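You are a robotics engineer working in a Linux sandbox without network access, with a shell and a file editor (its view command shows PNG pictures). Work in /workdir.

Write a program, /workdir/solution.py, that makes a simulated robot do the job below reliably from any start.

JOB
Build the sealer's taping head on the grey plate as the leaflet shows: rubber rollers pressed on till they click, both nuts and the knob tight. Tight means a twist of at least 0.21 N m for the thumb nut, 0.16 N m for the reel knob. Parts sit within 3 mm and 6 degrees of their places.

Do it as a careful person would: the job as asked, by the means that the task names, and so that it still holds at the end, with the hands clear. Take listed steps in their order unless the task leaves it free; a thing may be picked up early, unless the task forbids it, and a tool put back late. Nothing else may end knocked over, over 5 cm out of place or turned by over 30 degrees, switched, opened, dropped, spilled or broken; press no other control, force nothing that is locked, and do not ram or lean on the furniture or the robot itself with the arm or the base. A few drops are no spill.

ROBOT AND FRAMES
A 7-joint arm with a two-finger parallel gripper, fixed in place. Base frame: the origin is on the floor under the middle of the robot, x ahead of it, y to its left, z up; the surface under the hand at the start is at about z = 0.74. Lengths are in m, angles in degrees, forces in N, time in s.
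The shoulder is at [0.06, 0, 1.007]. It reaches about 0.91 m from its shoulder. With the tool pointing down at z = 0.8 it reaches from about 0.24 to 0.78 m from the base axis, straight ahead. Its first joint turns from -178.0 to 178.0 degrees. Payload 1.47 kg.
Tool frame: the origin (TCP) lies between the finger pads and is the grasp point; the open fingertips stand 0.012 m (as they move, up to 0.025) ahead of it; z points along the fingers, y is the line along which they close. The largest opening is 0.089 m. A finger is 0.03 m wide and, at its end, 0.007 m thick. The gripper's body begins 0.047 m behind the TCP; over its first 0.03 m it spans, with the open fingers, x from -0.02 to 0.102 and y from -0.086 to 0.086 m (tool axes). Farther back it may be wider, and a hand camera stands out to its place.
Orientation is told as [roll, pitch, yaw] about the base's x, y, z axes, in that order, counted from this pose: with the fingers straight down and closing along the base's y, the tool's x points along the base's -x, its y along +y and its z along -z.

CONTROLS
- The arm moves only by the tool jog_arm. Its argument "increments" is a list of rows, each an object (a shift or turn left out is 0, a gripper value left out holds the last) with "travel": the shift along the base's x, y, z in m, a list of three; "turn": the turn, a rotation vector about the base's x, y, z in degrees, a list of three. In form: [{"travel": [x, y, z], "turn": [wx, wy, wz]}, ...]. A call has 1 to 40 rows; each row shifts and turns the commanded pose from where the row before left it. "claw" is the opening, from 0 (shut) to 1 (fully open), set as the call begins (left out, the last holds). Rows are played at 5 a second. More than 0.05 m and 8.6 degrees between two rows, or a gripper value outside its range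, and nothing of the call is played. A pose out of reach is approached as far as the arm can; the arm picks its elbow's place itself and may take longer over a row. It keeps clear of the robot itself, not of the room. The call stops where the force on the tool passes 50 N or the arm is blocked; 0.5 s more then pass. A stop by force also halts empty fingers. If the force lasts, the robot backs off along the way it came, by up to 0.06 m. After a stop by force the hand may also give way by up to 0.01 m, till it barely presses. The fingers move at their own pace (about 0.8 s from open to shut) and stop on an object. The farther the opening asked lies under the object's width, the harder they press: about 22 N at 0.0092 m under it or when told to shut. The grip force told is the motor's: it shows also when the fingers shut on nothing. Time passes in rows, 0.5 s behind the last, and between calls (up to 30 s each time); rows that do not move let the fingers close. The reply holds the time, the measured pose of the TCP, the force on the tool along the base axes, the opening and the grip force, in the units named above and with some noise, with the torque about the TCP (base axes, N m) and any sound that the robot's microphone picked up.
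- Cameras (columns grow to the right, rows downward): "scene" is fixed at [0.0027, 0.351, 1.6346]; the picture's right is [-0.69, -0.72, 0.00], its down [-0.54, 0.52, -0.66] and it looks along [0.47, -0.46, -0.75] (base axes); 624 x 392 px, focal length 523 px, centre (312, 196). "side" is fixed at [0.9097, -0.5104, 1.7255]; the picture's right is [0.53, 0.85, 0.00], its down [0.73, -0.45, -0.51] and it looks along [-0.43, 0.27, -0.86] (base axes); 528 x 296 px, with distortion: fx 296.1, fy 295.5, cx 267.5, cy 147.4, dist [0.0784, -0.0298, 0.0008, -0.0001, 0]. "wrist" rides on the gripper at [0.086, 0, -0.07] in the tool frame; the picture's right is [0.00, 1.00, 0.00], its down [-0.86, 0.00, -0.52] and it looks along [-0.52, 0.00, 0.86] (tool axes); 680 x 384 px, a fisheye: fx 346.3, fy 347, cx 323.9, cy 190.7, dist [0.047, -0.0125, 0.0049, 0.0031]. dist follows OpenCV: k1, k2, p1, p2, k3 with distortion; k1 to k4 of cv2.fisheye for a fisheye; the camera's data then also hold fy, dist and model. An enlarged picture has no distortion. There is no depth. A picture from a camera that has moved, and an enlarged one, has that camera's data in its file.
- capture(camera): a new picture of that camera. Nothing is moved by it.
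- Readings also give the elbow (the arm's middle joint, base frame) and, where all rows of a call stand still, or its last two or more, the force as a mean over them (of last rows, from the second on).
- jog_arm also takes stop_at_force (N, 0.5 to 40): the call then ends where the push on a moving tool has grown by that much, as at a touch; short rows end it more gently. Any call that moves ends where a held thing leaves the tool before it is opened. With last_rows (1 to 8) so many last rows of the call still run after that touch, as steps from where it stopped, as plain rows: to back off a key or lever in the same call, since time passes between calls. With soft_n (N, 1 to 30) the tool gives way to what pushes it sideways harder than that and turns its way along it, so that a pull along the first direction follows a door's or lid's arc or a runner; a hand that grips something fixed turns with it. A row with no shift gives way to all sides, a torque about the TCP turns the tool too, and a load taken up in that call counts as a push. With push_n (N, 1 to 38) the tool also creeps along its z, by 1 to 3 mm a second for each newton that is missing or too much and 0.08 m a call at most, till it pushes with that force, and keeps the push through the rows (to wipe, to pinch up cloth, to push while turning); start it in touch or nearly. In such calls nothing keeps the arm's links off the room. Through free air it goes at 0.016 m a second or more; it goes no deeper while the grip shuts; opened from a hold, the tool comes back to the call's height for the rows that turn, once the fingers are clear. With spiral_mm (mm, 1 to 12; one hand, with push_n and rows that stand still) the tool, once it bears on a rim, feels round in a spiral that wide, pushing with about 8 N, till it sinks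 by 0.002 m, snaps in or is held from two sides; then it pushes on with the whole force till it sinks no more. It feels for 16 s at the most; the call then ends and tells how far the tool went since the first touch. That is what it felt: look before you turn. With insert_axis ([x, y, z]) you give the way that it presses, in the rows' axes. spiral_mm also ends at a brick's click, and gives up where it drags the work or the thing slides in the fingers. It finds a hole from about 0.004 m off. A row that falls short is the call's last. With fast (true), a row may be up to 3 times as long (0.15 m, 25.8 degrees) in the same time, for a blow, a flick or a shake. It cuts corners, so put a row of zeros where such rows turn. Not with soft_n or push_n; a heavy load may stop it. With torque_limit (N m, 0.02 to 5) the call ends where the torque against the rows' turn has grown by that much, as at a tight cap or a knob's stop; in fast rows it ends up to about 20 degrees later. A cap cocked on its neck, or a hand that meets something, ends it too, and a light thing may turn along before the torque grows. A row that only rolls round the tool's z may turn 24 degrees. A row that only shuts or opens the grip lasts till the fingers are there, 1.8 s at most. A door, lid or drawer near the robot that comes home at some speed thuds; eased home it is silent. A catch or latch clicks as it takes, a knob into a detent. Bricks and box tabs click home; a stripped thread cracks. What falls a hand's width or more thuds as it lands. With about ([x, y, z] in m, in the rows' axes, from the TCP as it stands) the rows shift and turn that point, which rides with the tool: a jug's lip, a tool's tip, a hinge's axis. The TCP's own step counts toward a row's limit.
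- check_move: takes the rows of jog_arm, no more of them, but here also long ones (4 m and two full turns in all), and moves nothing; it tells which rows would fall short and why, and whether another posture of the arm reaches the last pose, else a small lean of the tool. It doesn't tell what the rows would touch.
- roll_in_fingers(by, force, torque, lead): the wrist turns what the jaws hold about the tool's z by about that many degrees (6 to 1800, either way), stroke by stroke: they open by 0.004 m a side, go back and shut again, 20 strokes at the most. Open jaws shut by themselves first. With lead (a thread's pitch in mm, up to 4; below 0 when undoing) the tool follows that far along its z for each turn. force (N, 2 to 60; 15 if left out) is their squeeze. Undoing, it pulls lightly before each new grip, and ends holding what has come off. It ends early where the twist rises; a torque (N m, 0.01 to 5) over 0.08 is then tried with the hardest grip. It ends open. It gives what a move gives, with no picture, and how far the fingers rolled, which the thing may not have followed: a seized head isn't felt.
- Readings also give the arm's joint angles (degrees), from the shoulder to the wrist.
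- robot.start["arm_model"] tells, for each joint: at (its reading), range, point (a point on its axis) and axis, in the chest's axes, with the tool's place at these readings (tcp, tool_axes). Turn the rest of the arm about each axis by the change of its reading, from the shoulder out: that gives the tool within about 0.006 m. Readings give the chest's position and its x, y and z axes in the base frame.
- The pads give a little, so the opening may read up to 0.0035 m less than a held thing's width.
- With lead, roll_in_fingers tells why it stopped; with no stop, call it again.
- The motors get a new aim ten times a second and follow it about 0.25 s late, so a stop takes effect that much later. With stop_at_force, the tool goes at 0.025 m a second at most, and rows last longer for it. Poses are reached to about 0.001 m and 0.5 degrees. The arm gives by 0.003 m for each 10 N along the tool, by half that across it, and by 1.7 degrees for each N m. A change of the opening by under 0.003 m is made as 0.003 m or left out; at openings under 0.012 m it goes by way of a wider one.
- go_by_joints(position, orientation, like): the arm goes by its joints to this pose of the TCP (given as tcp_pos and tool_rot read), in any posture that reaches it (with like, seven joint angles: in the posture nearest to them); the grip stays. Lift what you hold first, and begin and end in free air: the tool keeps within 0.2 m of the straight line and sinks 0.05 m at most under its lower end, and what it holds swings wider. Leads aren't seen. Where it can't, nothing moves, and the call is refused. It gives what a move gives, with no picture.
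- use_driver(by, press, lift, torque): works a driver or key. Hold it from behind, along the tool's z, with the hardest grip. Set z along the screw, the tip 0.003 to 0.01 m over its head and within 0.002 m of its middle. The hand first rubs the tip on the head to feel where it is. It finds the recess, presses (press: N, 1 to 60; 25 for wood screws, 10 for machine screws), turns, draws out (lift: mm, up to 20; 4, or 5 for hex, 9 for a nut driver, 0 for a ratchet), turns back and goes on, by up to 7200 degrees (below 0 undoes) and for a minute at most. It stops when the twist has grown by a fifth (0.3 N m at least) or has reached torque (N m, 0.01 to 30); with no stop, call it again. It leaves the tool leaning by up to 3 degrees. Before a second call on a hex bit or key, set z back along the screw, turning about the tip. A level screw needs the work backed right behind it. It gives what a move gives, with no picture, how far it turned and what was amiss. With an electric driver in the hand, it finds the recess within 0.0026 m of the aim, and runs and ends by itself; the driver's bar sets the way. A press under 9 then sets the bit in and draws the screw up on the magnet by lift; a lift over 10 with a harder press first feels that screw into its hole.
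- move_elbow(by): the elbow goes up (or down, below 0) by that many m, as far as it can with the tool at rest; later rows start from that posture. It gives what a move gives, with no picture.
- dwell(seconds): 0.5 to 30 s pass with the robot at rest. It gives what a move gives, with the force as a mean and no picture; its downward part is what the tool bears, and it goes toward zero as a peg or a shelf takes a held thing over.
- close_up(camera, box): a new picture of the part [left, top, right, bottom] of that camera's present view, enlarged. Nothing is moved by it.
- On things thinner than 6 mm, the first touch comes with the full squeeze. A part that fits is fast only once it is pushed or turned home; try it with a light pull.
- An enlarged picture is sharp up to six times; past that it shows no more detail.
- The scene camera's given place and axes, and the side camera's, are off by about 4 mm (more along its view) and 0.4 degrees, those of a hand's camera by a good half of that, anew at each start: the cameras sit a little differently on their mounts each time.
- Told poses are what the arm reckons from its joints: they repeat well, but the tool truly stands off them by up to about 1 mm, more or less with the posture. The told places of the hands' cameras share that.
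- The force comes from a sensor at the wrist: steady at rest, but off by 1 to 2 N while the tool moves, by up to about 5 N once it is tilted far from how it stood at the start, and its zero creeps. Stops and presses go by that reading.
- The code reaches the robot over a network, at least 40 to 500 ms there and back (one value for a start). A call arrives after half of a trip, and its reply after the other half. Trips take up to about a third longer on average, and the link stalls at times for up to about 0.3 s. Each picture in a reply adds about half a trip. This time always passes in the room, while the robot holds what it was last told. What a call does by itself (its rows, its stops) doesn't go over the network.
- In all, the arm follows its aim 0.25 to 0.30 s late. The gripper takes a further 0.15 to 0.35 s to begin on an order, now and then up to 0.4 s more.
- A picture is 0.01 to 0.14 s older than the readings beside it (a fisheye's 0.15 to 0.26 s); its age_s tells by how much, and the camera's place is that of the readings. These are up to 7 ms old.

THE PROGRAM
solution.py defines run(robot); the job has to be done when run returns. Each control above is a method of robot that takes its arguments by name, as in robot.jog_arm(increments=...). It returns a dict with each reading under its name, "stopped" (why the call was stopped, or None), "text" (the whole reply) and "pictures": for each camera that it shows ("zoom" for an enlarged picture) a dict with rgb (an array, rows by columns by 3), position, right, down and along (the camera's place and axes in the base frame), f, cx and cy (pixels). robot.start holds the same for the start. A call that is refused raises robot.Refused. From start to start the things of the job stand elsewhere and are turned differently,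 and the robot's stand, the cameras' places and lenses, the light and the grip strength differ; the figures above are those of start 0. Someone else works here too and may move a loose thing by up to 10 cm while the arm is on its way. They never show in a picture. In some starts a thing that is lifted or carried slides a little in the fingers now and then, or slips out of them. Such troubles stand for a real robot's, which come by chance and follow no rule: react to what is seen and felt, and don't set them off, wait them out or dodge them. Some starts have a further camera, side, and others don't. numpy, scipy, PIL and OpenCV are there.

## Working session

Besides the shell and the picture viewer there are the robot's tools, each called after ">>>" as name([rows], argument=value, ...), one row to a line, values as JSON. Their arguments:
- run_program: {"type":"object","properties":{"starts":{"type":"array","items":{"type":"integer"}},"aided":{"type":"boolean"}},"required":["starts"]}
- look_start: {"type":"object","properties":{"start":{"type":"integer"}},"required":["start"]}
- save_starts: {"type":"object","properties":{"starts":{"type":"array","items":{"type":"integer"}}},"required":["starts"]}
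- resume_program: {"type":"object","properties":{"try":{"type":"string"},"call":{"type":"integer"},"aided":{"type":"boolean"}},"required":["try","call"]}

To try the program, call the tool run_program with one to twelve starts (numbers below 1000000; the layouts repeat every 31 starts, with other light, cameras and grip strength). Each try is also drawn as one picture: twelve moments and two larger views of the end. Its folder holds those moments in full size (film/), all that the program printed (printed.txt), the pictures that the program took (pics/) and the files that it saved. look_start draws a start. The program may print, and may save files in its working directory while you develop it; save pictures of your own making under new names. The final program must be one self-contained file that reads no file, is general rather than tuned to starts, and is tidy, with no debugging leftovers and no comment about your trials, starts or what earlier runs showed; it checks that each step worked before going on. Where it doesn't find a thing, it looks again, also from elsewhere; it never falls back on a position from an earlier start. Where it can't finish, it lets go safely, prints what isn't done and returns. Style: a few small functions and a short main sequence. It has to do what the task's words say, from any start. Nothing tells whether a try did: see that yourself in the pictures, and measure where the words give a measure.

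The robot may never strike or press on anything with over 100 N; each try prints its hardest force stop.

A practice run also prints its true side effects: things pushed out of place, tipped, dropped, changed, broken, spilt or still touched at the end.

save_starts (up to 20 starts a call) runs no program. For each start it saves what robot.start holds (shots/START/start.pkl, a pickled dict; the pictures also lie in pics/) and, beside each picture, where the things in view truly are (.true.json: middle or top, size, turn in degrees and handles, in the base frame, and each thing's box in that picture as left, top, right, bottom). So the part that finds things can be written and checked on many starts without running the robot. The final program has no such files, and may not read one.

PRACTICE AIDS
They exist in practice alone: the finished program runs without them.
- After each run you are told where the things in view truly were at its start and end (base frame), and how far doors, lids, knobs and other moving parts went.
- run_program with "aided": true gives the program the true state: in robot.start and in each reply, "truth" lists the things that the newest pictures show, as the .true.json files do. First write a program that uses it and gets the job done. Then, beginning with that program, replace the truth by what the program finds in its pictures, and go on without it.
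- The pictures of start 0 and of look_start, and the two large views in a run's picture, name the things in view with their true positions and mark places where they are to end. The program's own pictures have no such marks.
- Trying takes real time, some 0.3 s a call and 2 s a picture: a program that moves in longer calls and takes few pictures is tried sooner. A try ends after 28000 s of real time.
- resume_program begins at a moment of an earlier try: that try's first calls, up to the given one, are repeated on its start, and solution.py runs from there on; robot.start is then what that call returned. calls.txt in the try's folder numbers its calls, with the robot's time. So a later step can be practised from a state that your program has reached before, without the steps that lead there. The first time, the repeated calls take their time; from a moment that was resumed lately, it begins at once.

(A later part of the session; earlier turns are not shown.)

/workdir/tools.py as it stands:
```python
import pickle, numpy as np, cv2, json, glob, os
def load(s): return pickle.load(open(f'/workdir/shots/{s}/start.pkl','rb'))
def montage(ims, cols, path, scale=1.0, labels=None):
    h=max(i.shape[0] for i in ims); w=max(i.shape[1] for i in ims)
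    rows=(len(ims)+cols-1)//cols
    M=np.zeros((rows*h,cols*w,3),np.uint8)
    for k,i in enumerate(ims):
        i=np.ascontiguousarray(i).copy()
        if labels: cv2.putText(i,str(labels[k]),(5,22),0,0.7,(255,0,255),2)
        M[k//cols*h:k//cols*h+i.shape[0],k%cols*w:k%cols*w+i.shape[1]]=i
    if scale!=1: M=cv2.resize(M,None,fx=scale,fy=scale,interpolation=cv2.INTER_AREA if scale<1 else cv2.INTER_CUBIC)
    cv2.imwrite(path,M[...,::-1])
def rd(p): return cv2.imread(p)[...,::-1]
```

View /workdir/tmp/m0.png

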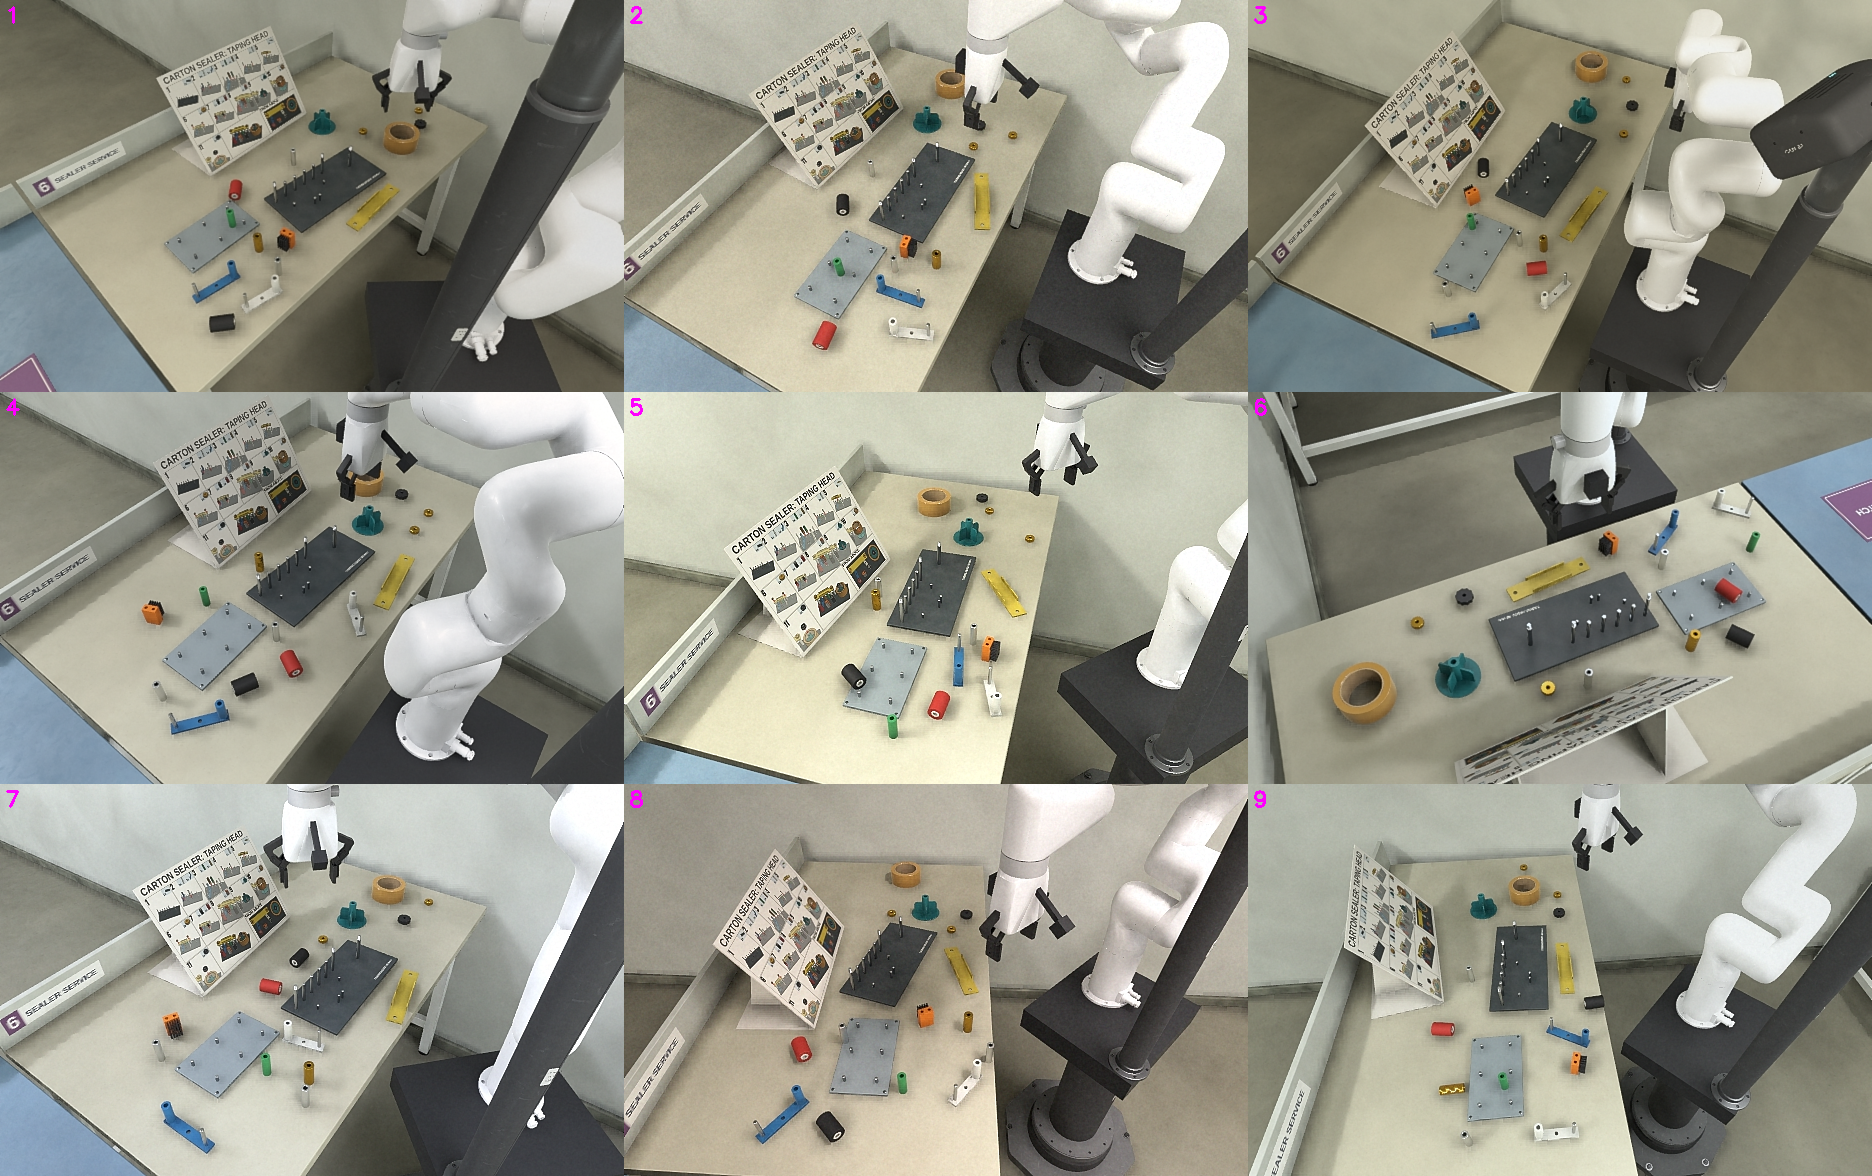

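View /workdir/tmp/m1.png

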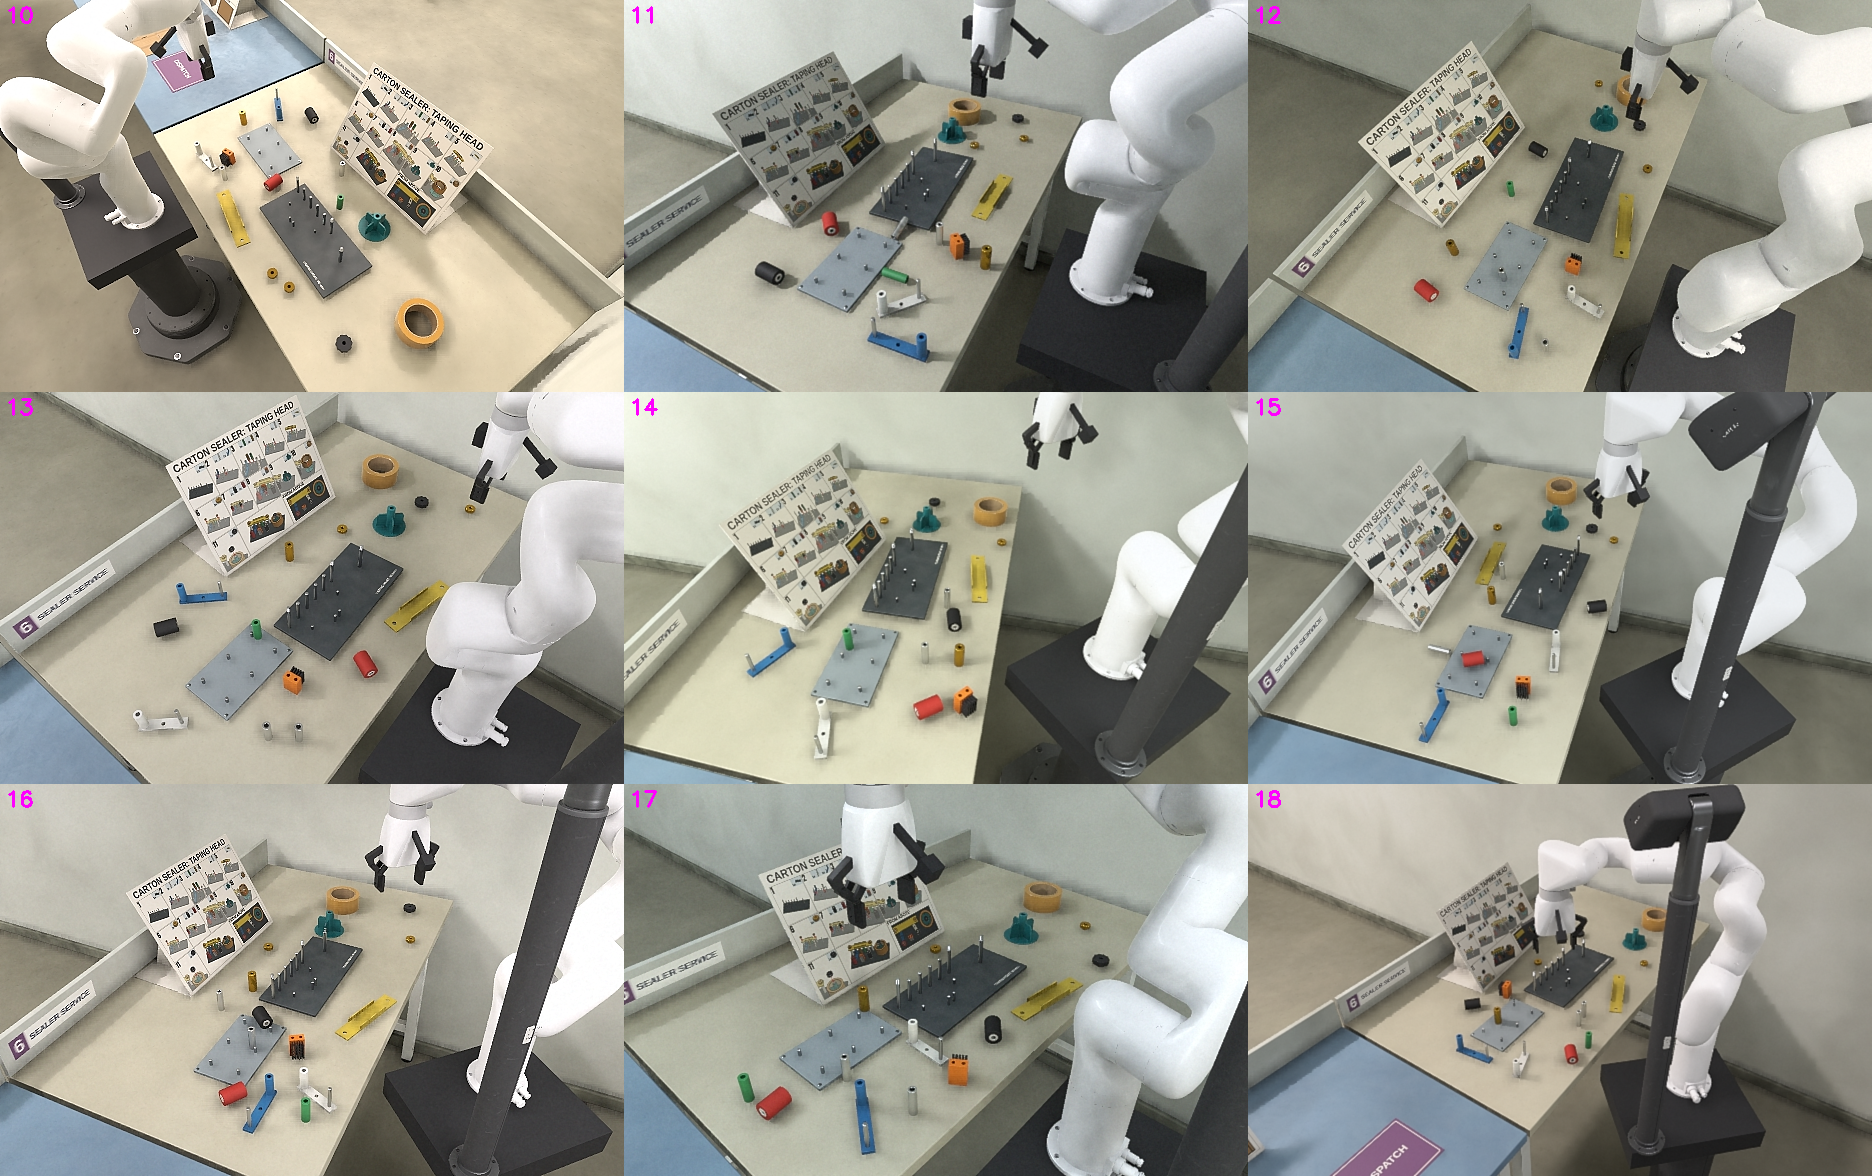

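```bash
cd /workdir; python3 - <<'E'
from tools import *
for s in list(range(20))+[31,32,33,40,42,46]:
    T={}
    for f in glob.glob(f'shots/{s}/pics/*.true.json'):
        for t in json.load(open(f))['things']:
            T[(t['name'],tuple(t['centre']))]=t
    p=[t for t in T.values() if t['name'].startswith('taping')][0]
    print(s,len(T),'plate',p['centre'],p['yaw'],p['size'], 'odd:',[(t['name'],t['centre'],t['tilt'],t['foot_top_z']) for t in T.values() if (t['tilt']!=(90 if 'rubber' in t['name'] else 0)) or abs(t['foot_top_z'][0]-p['foot_top_z'][0])>0.0005], p['foot_top_z'])
E
cat > solution.py <<'E'
import numpy as np, pickle
def run(robot):
    s = robot.start
    for a in range(3):
        robot.jog_arm(increments=[{'travel':[0.2/30,0.1/30,0],'turn':[0,-1,0]}]*10) 
    r=robot.jog_arm(increments=[{'travel':[0,0,0],'turn':[0,-3,0]}]*10) 
    print(r['text'], list(r['pictures']))
    r=robot.capture(camera='wrist')
    print(r['text'], list(r['pictures']))
E
```

```text
0 16 plate [0.472, -0.201, 0.784] -84.0 [0.33, 0.16, 0.088] odd: [] [0.74, 0.828]
1 16 plate [0.475, 0.295, 0.784] -49.0 [0.33, 0.16, 0.088] odd: [('guide roller', [0.335, 0.546, 0.775], 0, [0.748, 0.803])] [0.74, 0.828]
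2 16 plate [0.535, -0.02, 0.784] -90.0 [0.33, 0.16, 0.088] odd: [('guide roller', [0.588, 0.307, 0.775], 0, [0.748, 0.803])] [0.74, 0.828]
3 16 plate [0.488, -0.238, 0.784] -94.0 [0.33, 0.16, 0.088] odd: [('guide roller', [0.58, 0.042, 0.775], 0, [0.748, 0.803])] [0.74, 0.828]
4 16 plate [0.493, -0.208, 0.784] -94.0 [0.33, 0.16, 0.088] odd: [] [0.74, 0.828]
5 16 plate [0.555, 0.32, 0.784] -44.0 [0.33, 0.16, 0.088] odd: [('rubber roller', [0.361, 0.63, 0.765], 90, [0.748, 0.782])] [0.74, 0.828]
6 16 plate [0.431, -0.21, 0.784] -91.0 [0.33, 0.16, 0.088] odd: [('rubber roller', [0.503, 0.132, 0.765], 90, [0.748, 0.782])] [0.74, 0.828]
7 16 plate [0.445, 0.256, 0.784] -44.0 [0.33, 0.16, 0.088] odd: [] [0.74, 0.828]
8 16 plate [0.533, 0.352, 0.784] -61.0 [0.33, 0.16, 0.088] odd: [('spacer tube', [0.372, 0.612, 0.777], 0, [0.748, 0.806]), ('rubber roller', [0.206, 0.752, 0.757], 90, [0.735, 0.779])] [0.74, 0.828]
9 16 plate [0.542, 0.196, 0.784] -48.0 [0.33, 0.16, 0.088] odd: [('knurled roller', [0.397, 0.58, 0.751], 90, [0.736, 0.766]), ('guide roller', [0.308, 0.496, 0.775], 0, [0.748, 0.803])] [0.74, 0.828]
10 16 plate [0.43, -0.347, 0.784] -90.0 [0.33, 0.16, 0.088] odd: [] [0.74, 0.828]
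11 16 plate [0.538, -0.127, 0.784] -85.0 [0.33, 0.16, 0.088] odd: [('guide roller', [0.441, 0.187, 0.75], 90, [0.74, 0.759]), ('spacer tube', [0.505, 0.061, 0.754], 77, [0.737, 0.771])] [0.74, 0.828]
12 16 plate [0.467, -0.247, 0.784] -86.0 [0.33, 0.16, 0.088] odd: [('spacer tube', [0.525, 0.092, 0.777], 0, [0.748, 0.806])] [0.74, 0.828]
13 16 plate [0.433, -0.095, 0.784] -88.0 [0.33, 0.16, 0.088] odd: [('guide roller', [0.514, 0.117, 0.775], 0, [0.748, 0.803])] [0.74, 0.828]
14 16 plate [0.553, 0.245, 0.784] -43.0 [0.33, 0.16, 0.088] odd: [('guide roller', [0.389, 0.488, 0.775], 0, [0.748, 0.803])] [0.74, 0.828]
15 16 plate [0.539, 0.161, 0.784] 133.0 [0.33, 0.16, 0.088] odd: [('spacer tube', [0.454, 0.522, 0.748], 90, [0.737, 0.759]), ('rubber roller', [0.369, 0.462, 0.765], 90, [0.748, 0.782])] [0.74, 0.828]
16 16 plate [0.56, 0.229, 0.784] -46.0 [0.33, 0.16, 0.088] odd: [('spacer tube', [0.338, 0.465, 0.777], 0, [0.748, 0.806]), ('rubber roller', [0.413, 0.419, 0.765], 90, [0.748, 0.782])] [0.74, 0.828]
17 16 plate [0.493, -0.201, 0.784] -88.0 [0.33, 0.16, 0.088] odd: [('knurled roller', [0.588, -0.003, 0.775], 0, [0.748, 0.803])] [0.74, 0.828]
18 16 plate [0.595, 0.212, 0.784] -45.0 [0.33, 0.16, 0.088] odd: [('knurled roller', [0.388, 0.482, 0.775], 0, [0.748, 0.803])] [0.74, 0.828]
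19 16 plate [0.524, 0.209, 0.784] 144.0 [0.33, 0.16, 0.088] odd: [('guide roller', [0.433, 0.487, 0.775], 0, [0.748, 0.803])] [0.74, 0.828]
31 16 plate [0.472, -0.201, 0.784] -84.0 [0.33, 0.16, 0.088] odd: [] [0.74, 0.828]
32 16 plate [0.475, 0.295, 0.784] -49.0 [0.33, 0.16, 0.088] odd: [('guide roller', [0.334, 0.546, 0.775], 0, [0.748, 0.803])] [0.74, 0.828]
33 16 plate [0.535, -0.02, 0.784] -90.0 [0.33, 0.16, 0.088] odd: [('guide roller', [0.588, 0.307, 0.775], 0, [0.748, 0.803])] [0.74, 0.828]
40 16 plate [0.542, 0.195, 0.784] -48.0 [0.33, 0.16, 0.088] odd: [('knurled roller', [0.397, 0.58, 0.751], 90, [0.736, 0.766]), ('guide roller', [0.308, 0.496, 0.775], 0, [0.748, 0.803])] [0.74, 0.828]
42 16 plate [0.538, -0.127, 0.784] -85.0 [0.33, 0.16, 0.088] odd: [('guide roller', [0.441, 0.187, 0.75], 90, [0.74, 0.759]), ('spacer tube', [0.505, 0.061, 0.754], 77, [0.737, 0.771])] [0.74, 0.828]
46 16 plate [0.539, 0.161, 0.784] 133.0 [0.33, 0.16, 0.088] odd: [('spacer tube', [0.454, 0.522, 0.748], 90, [0.737, 0.759]), ('rubber roller', [0.369, 0.462, 0.765], 90, [0.748, 0.782])] [0.74, 0.828]
```

>>> run_program(starts=[0])

```text
start 0: the program ran to its end; ended at 10 s after 5 calls; force stops 0; side effects: none; picture: runs/004_start0/film.png
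truly, at the start (base frame, m): taping head plate middle [0.472, -0.201, 0.784], turned -84.0 degrees; long swing arm middle [0.645, 0.169, 0.77], turned 117.0 degrees; short swing arm middle [0.327, 0.064, 0.77], turned 162.0 degrees; knurled roller middle [0.387, -0.001, 0.767], turned 75.0 degrees; guide roller middle [0.673, 0.007, 0.767], turned 72.0 degrees; spacer tube middle [0.429, 0.073, 0.769], turned 41.0 degrees; spacer tube middle [0.652, -0.111, 0.769], turned 155.0 degrees; wiping brush middle [0.614, -0.204, 0.764], turned 73.0 degrees; cover plate middle [0.3, -0.297, 0.748], turned 98.0 degrees; reel hub middle [0.542, -0.453, 0.772], turned -61.0 degrees; parcel tape roll middle [0.43, -0.648, 0.764], turned -97.0 degrees; rubber roller middle [0.526, 0.266, 0.757], turned 131.0 degrees; rubber roller middle [0.322, -0.116, 0.757], turned -54.0 degrees; thumb nut middle [0.691, -0.5, 0.747], turned -18.0 degrees; thumb nut middle [0.357, -0.486, 0.747], turned -112.0 degrees; reel knob middle [0.416, -0.533, 0.75], turned 74.0 degrees
truly, at the end (base frame, m): taping head plate middle [0.472, -0.201, 0.784], turned -84.0 degrees; long swing arm middle [0.645, 0.169, 0.77], turned 117.0 degrees; short swing arm middle [0.327, 0.064, 0.77], turned 162.0 degrees; knurled roller middle [0.387, -0.001, 0.767], turned 75.0 degrees; guide roller middle [0.673, 0.007, 0.767], turned 72.0 degrees; spacer tube middle [0.429, 0.073, 0.769], turned 41.0 degrees; spacer tube middle [0.652, -0.111, 0.769], turned 155.0 degrees; wiping brush middle [0.614, -0.204, 0.764], turned 73.0 degrees; cover plate middle [0.3, -0.297, 0.748], turned 98.0 degrees; reel hub middle [0.542, -0.453, 0.772], turned -61.0 degrees; parcel tape roll middle [0.43, -0.648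, 0.764], turned -97.0 degrees; rubber roller middle [0.526, 0.266, 0.757], turned 131.0 degrees; rubber roller middle [0.322, -0.116, 0.757], turned -54.0 degrees; thumb nut middle [0.691, -0.5, 0.747], turned -18.0 degrees; thumb nut middle [0.357, -0.486, 0.747], turned -112.0 degrees; reel knob middle [0.416, -0.533, 0.75], turned 74.0 degrees
clock: 10.3
tcp_pos: [0.5146, -0.2499, 1.0576]
tool_rot: [-0.2, -60.1, -0.1]
force: [1.0, 0.3, -2.5]
torque: [-0.03, -0.26, -0.04]
gripper_width: 0.0889
grip_force: 0.1
joint angles: [-28.6, -16.1, -5.7, 137.1, 82.0, 28.2, 79.1]
elbow: [0.0298, 0.01, 1.3032]
joints allow a turn about the tool's z of: [90.0, -250.0]
chest position: [-0.0, -0.0001, 1.007]
chest axes: [[1.0, 0.0, 0.0], [0.0, 1.0, 0.0], [0.0, 0.0, 1.0]] []
taken ['wrist']
```

View /workdir/runs/004_start0/film.png

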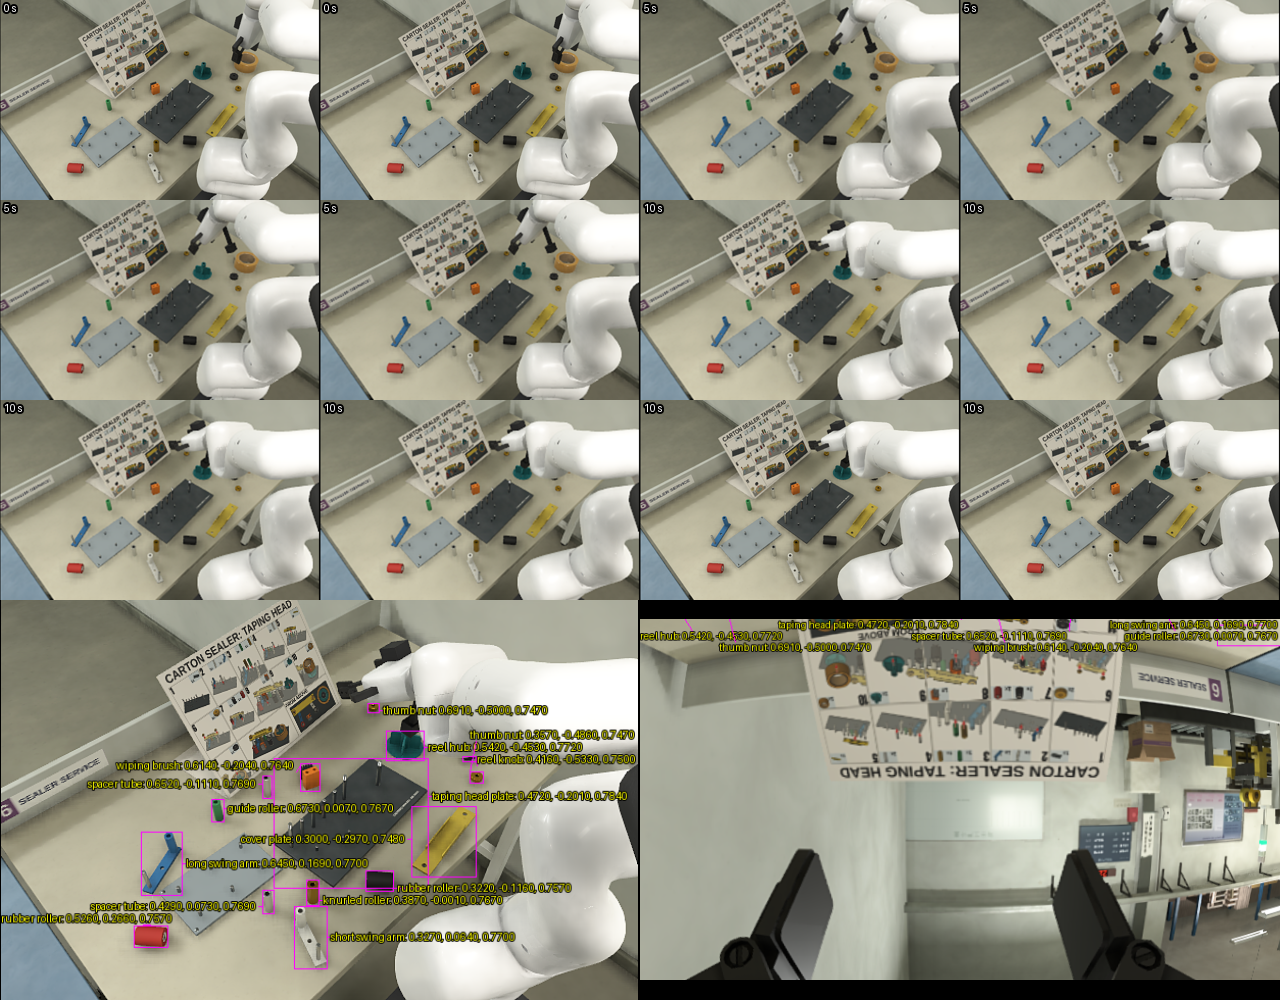

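```bash
cd /workdir; ls runs/004_start0/pics; cat runs/004_start0/pics/*5*json
```

```text
000_scene.json
000_scene.png
000_side.json
000_side.png
000_wrist.json
000_wrist.png
007_wrist.json
007_wrist.pngcat: 'runs/004_start0/pics/*5*json': No such file or directory
```

```bash
cd /workdir; cat > solution.py <<'E'
import numpy as np, pickle
def run(robot):
    s = robot.start
    r=robot.jog_arm(increments=[{'travel':[0.3/10,0.16/10,-0.07/10],'turn':[0,-2.8,0]}]*10) 
    robot.dwell(seconds=1)
    r=robot.capture(camera='wrist')
    for y in (0,65,130,195):
        for x in (130,230,330,430):
            robot.close_up(camera='wrist',box=[x,y,x+113,y+113])
E
```

```text
(no output)
```

>>> run_program(starts=[0])

```text
start 0: the program ran to its end; ended at 6 s after 19 calls; force stops 0; side effects: none; picture: runs/005_start0/film.png
truly, at the start (base frame, m): taping head plate middle [0.472, -0.201, 0.784], turned -84.0 degrees; long swing arm middle [0.645, 0.169, 0.77], turned 117.0 degrees; short swing arm middle [0.327, 0.064, 0.77], turned 162.0 degrees; knurled roller middle [0.387, -0.001, 0.767], turned 75.0 degrees; guide roller middle [0.673, 0.007, 0.767], turned 72.0 degrees; spacer tube middle [0.429, 0.073, 0.769], turned 41.0 degrees; spacer tube middle [0.652, -0.111, 0.769], turned 155.0 degrees; wiping brush middle [0.614, -0.204, 0.764], turned 73.0 degrees; cover plate middle [0.3, -0.297, 0.748], turned 98.0 degrees; reel hub middle [0.542, -0.453, 0.772], turned -61.0 degrees; parcel tape roll middle [0.43, -0.648, 0.764], turned -97.0 degrees; rubber roller middle [0.526, 0.266, 0.757], turned 131.0 degrees; rubber roller middle [0.322, -0.116, 0.757], turned -54.0 degrees; thumb nut middle [0.691, -0.5, 0.747],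 turned -18.0 degrees; thumb nut middle [0.357, -0.486, 0.747], turned -112.0 degrees; reel knob middle [0.416, -0.533, 0.75], turned 74.0 degrees
truly, at the end (base frame, m): taping head plate middle [0.472, -0.201, 0.784], turned -84.0 degrees; long swing arm middle [0.645, 0.169, 0.77], turned 117.0 degrees; short swing arm middle [0.327, 0.064, 0.77], turned 162.0 degrees; knurled roller middle [0.387, -0.001, 0.767], turned 75.0 degrees; guide roller middle [0.673, 0.007, 0.767], turned 72.0 degrees; spacer tube middle [0.429, 0.073, 0.769], turned 41.0 degrees; spacer tube middle [0.652, -0.111, 0.769], turned 155.0 degrees; wiping brush middle [0.614, -0.204, 0.764], turned 73.0 degrees; cover plate middle [0.3, -0.297, 0.748], turned 98.0 degrees; reel hub middle [0.542, -0.453, 0.772], turned -61.0 degrees; parcel tape roll middle [0.43, -0.648, 0.764], turned -97.0 degrees; rubber roller middle [0.526, 0.266, 0.757], turned 131.0 degrees; rubber roller middle [0.322, -0.116, 0.757], turned -54.0 degrees; thumb nut middle [0.691, -0.5, 0.747], turned -18.0 degrees; thumb nut middle [0.357, -0.486, 0.747], turned -112.0 degrees; reel knob middle [0.416, -0.533, 0.75], turned 74.0 degrees
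```

```bash
cd /workdir; ls runs/005_start0/pics; python3 - <<'E'
from tools import *
fs=sorted(glob.glob('runs/005_start0/pics/*zoom.png'))
ims=[rd(f)[::-1,::-1] for f in fs][::-1]
montage(ims,4,'tmp/leaf.png',0.6)
E
```

```text
000_scene.json
000_scene.png
000_side.json
000_side.png
000_wrist.json
000_wrist.png
003_wrist.json
003_wrist.png
004_zoom.json
004_zoom.png
006_zoom.json
006_zoom.png
007_zoom.json
007_zoom.png
008_zoom.json
008_zoom.png
009_zoom.json
009_zoom.png
010_zoom.json
010_zoom.png
011_zoom.json
011_zoom.png
012_zoom.json
012_zoom.png
013_zoom.json
013_zoom.png
014_zoom.json
014_zoom.png
015_zoom.json
015_zoom.png
016_zoom.json
016_zoom.png
017_zoom.json
017_zoom.png
018_zoom.json
018_zoom.png
019_zoom.json
019_zoom.png
020_zoom.json
020_zoom.png
```

View /workdir/tmp/leaf.png

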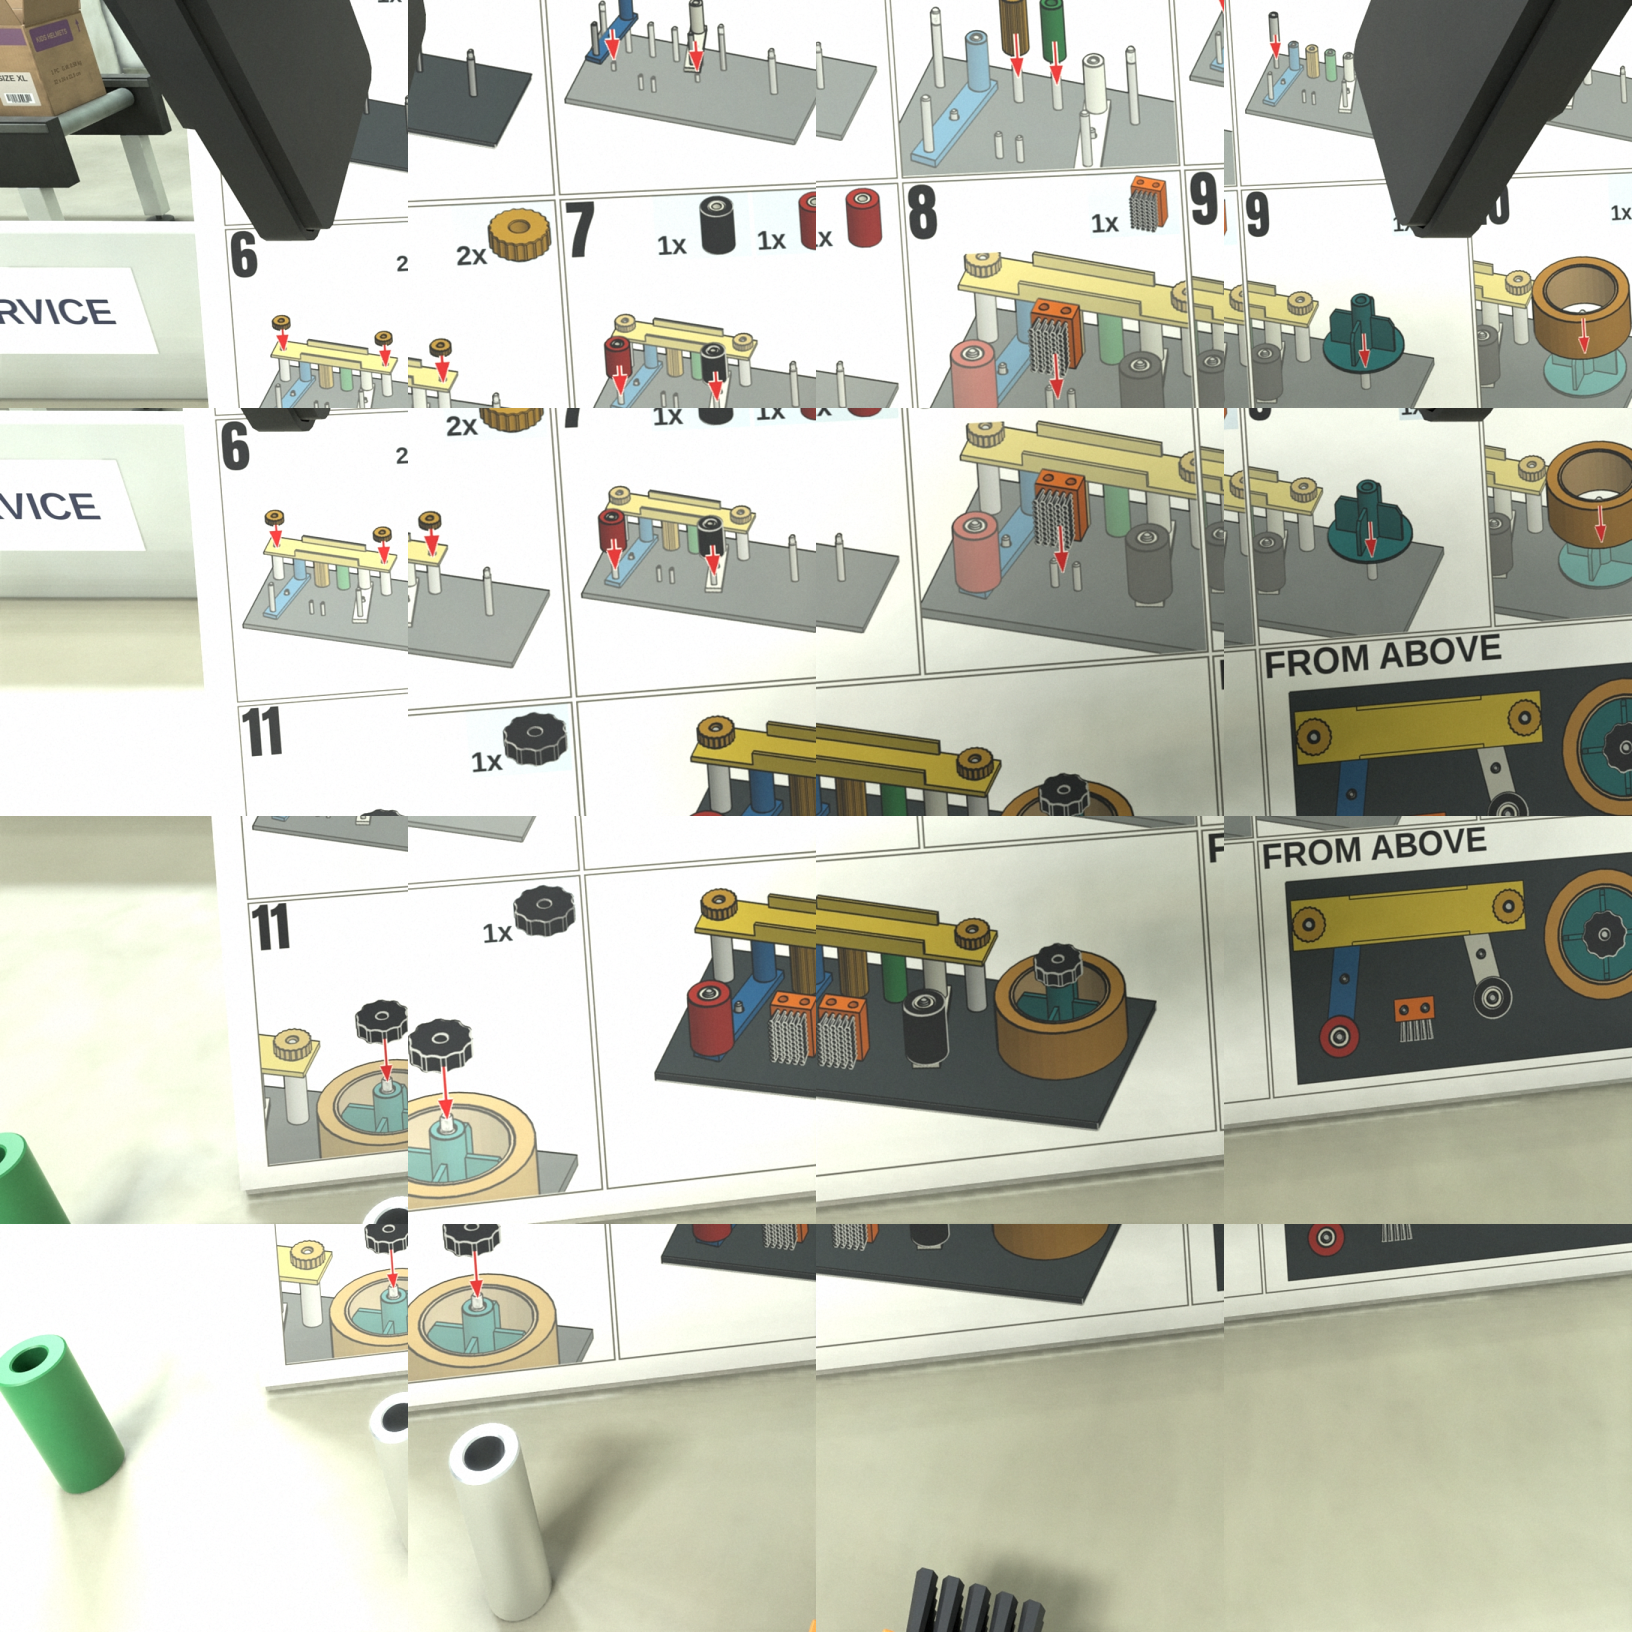

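```bash
cd /workdir; cat > solution.py <<'E'
import numpy as np, pickle
def run(robot):
    s = robot.start
    T=s['truth']
    p=[t for t in T if t['name'].startswith('taping')][0]
    c=s['pictures']['scene']
    import cv2
    # the leaflet stands about 0.33 m behind the plate
    y=np.radians(p['yaw']); 
    d=np.array([-np.sin(y),np.cos(y),0]); 
    if d[0]<0: d=-d
    P=np.array(p['centre'])+0.32*d+[0,0,0.06]-c['position']
    u=c['cx']+c['f']*P@c['right']/(P@c['along']); v=c['cy']+c['f']*P@c['down']/(P@c['along'])
    r=robot.close_up(camera='scene',box=[int(max(u-90,0)),int(max(v-80,0)),int(u+90),int(v+70)])
    r=robot.close_up(camera='scene',box=[int(max(u-52,0)),int(max(v-35,0)),int(u+52),int(v+30)])
E
```

```text
(no output)
```

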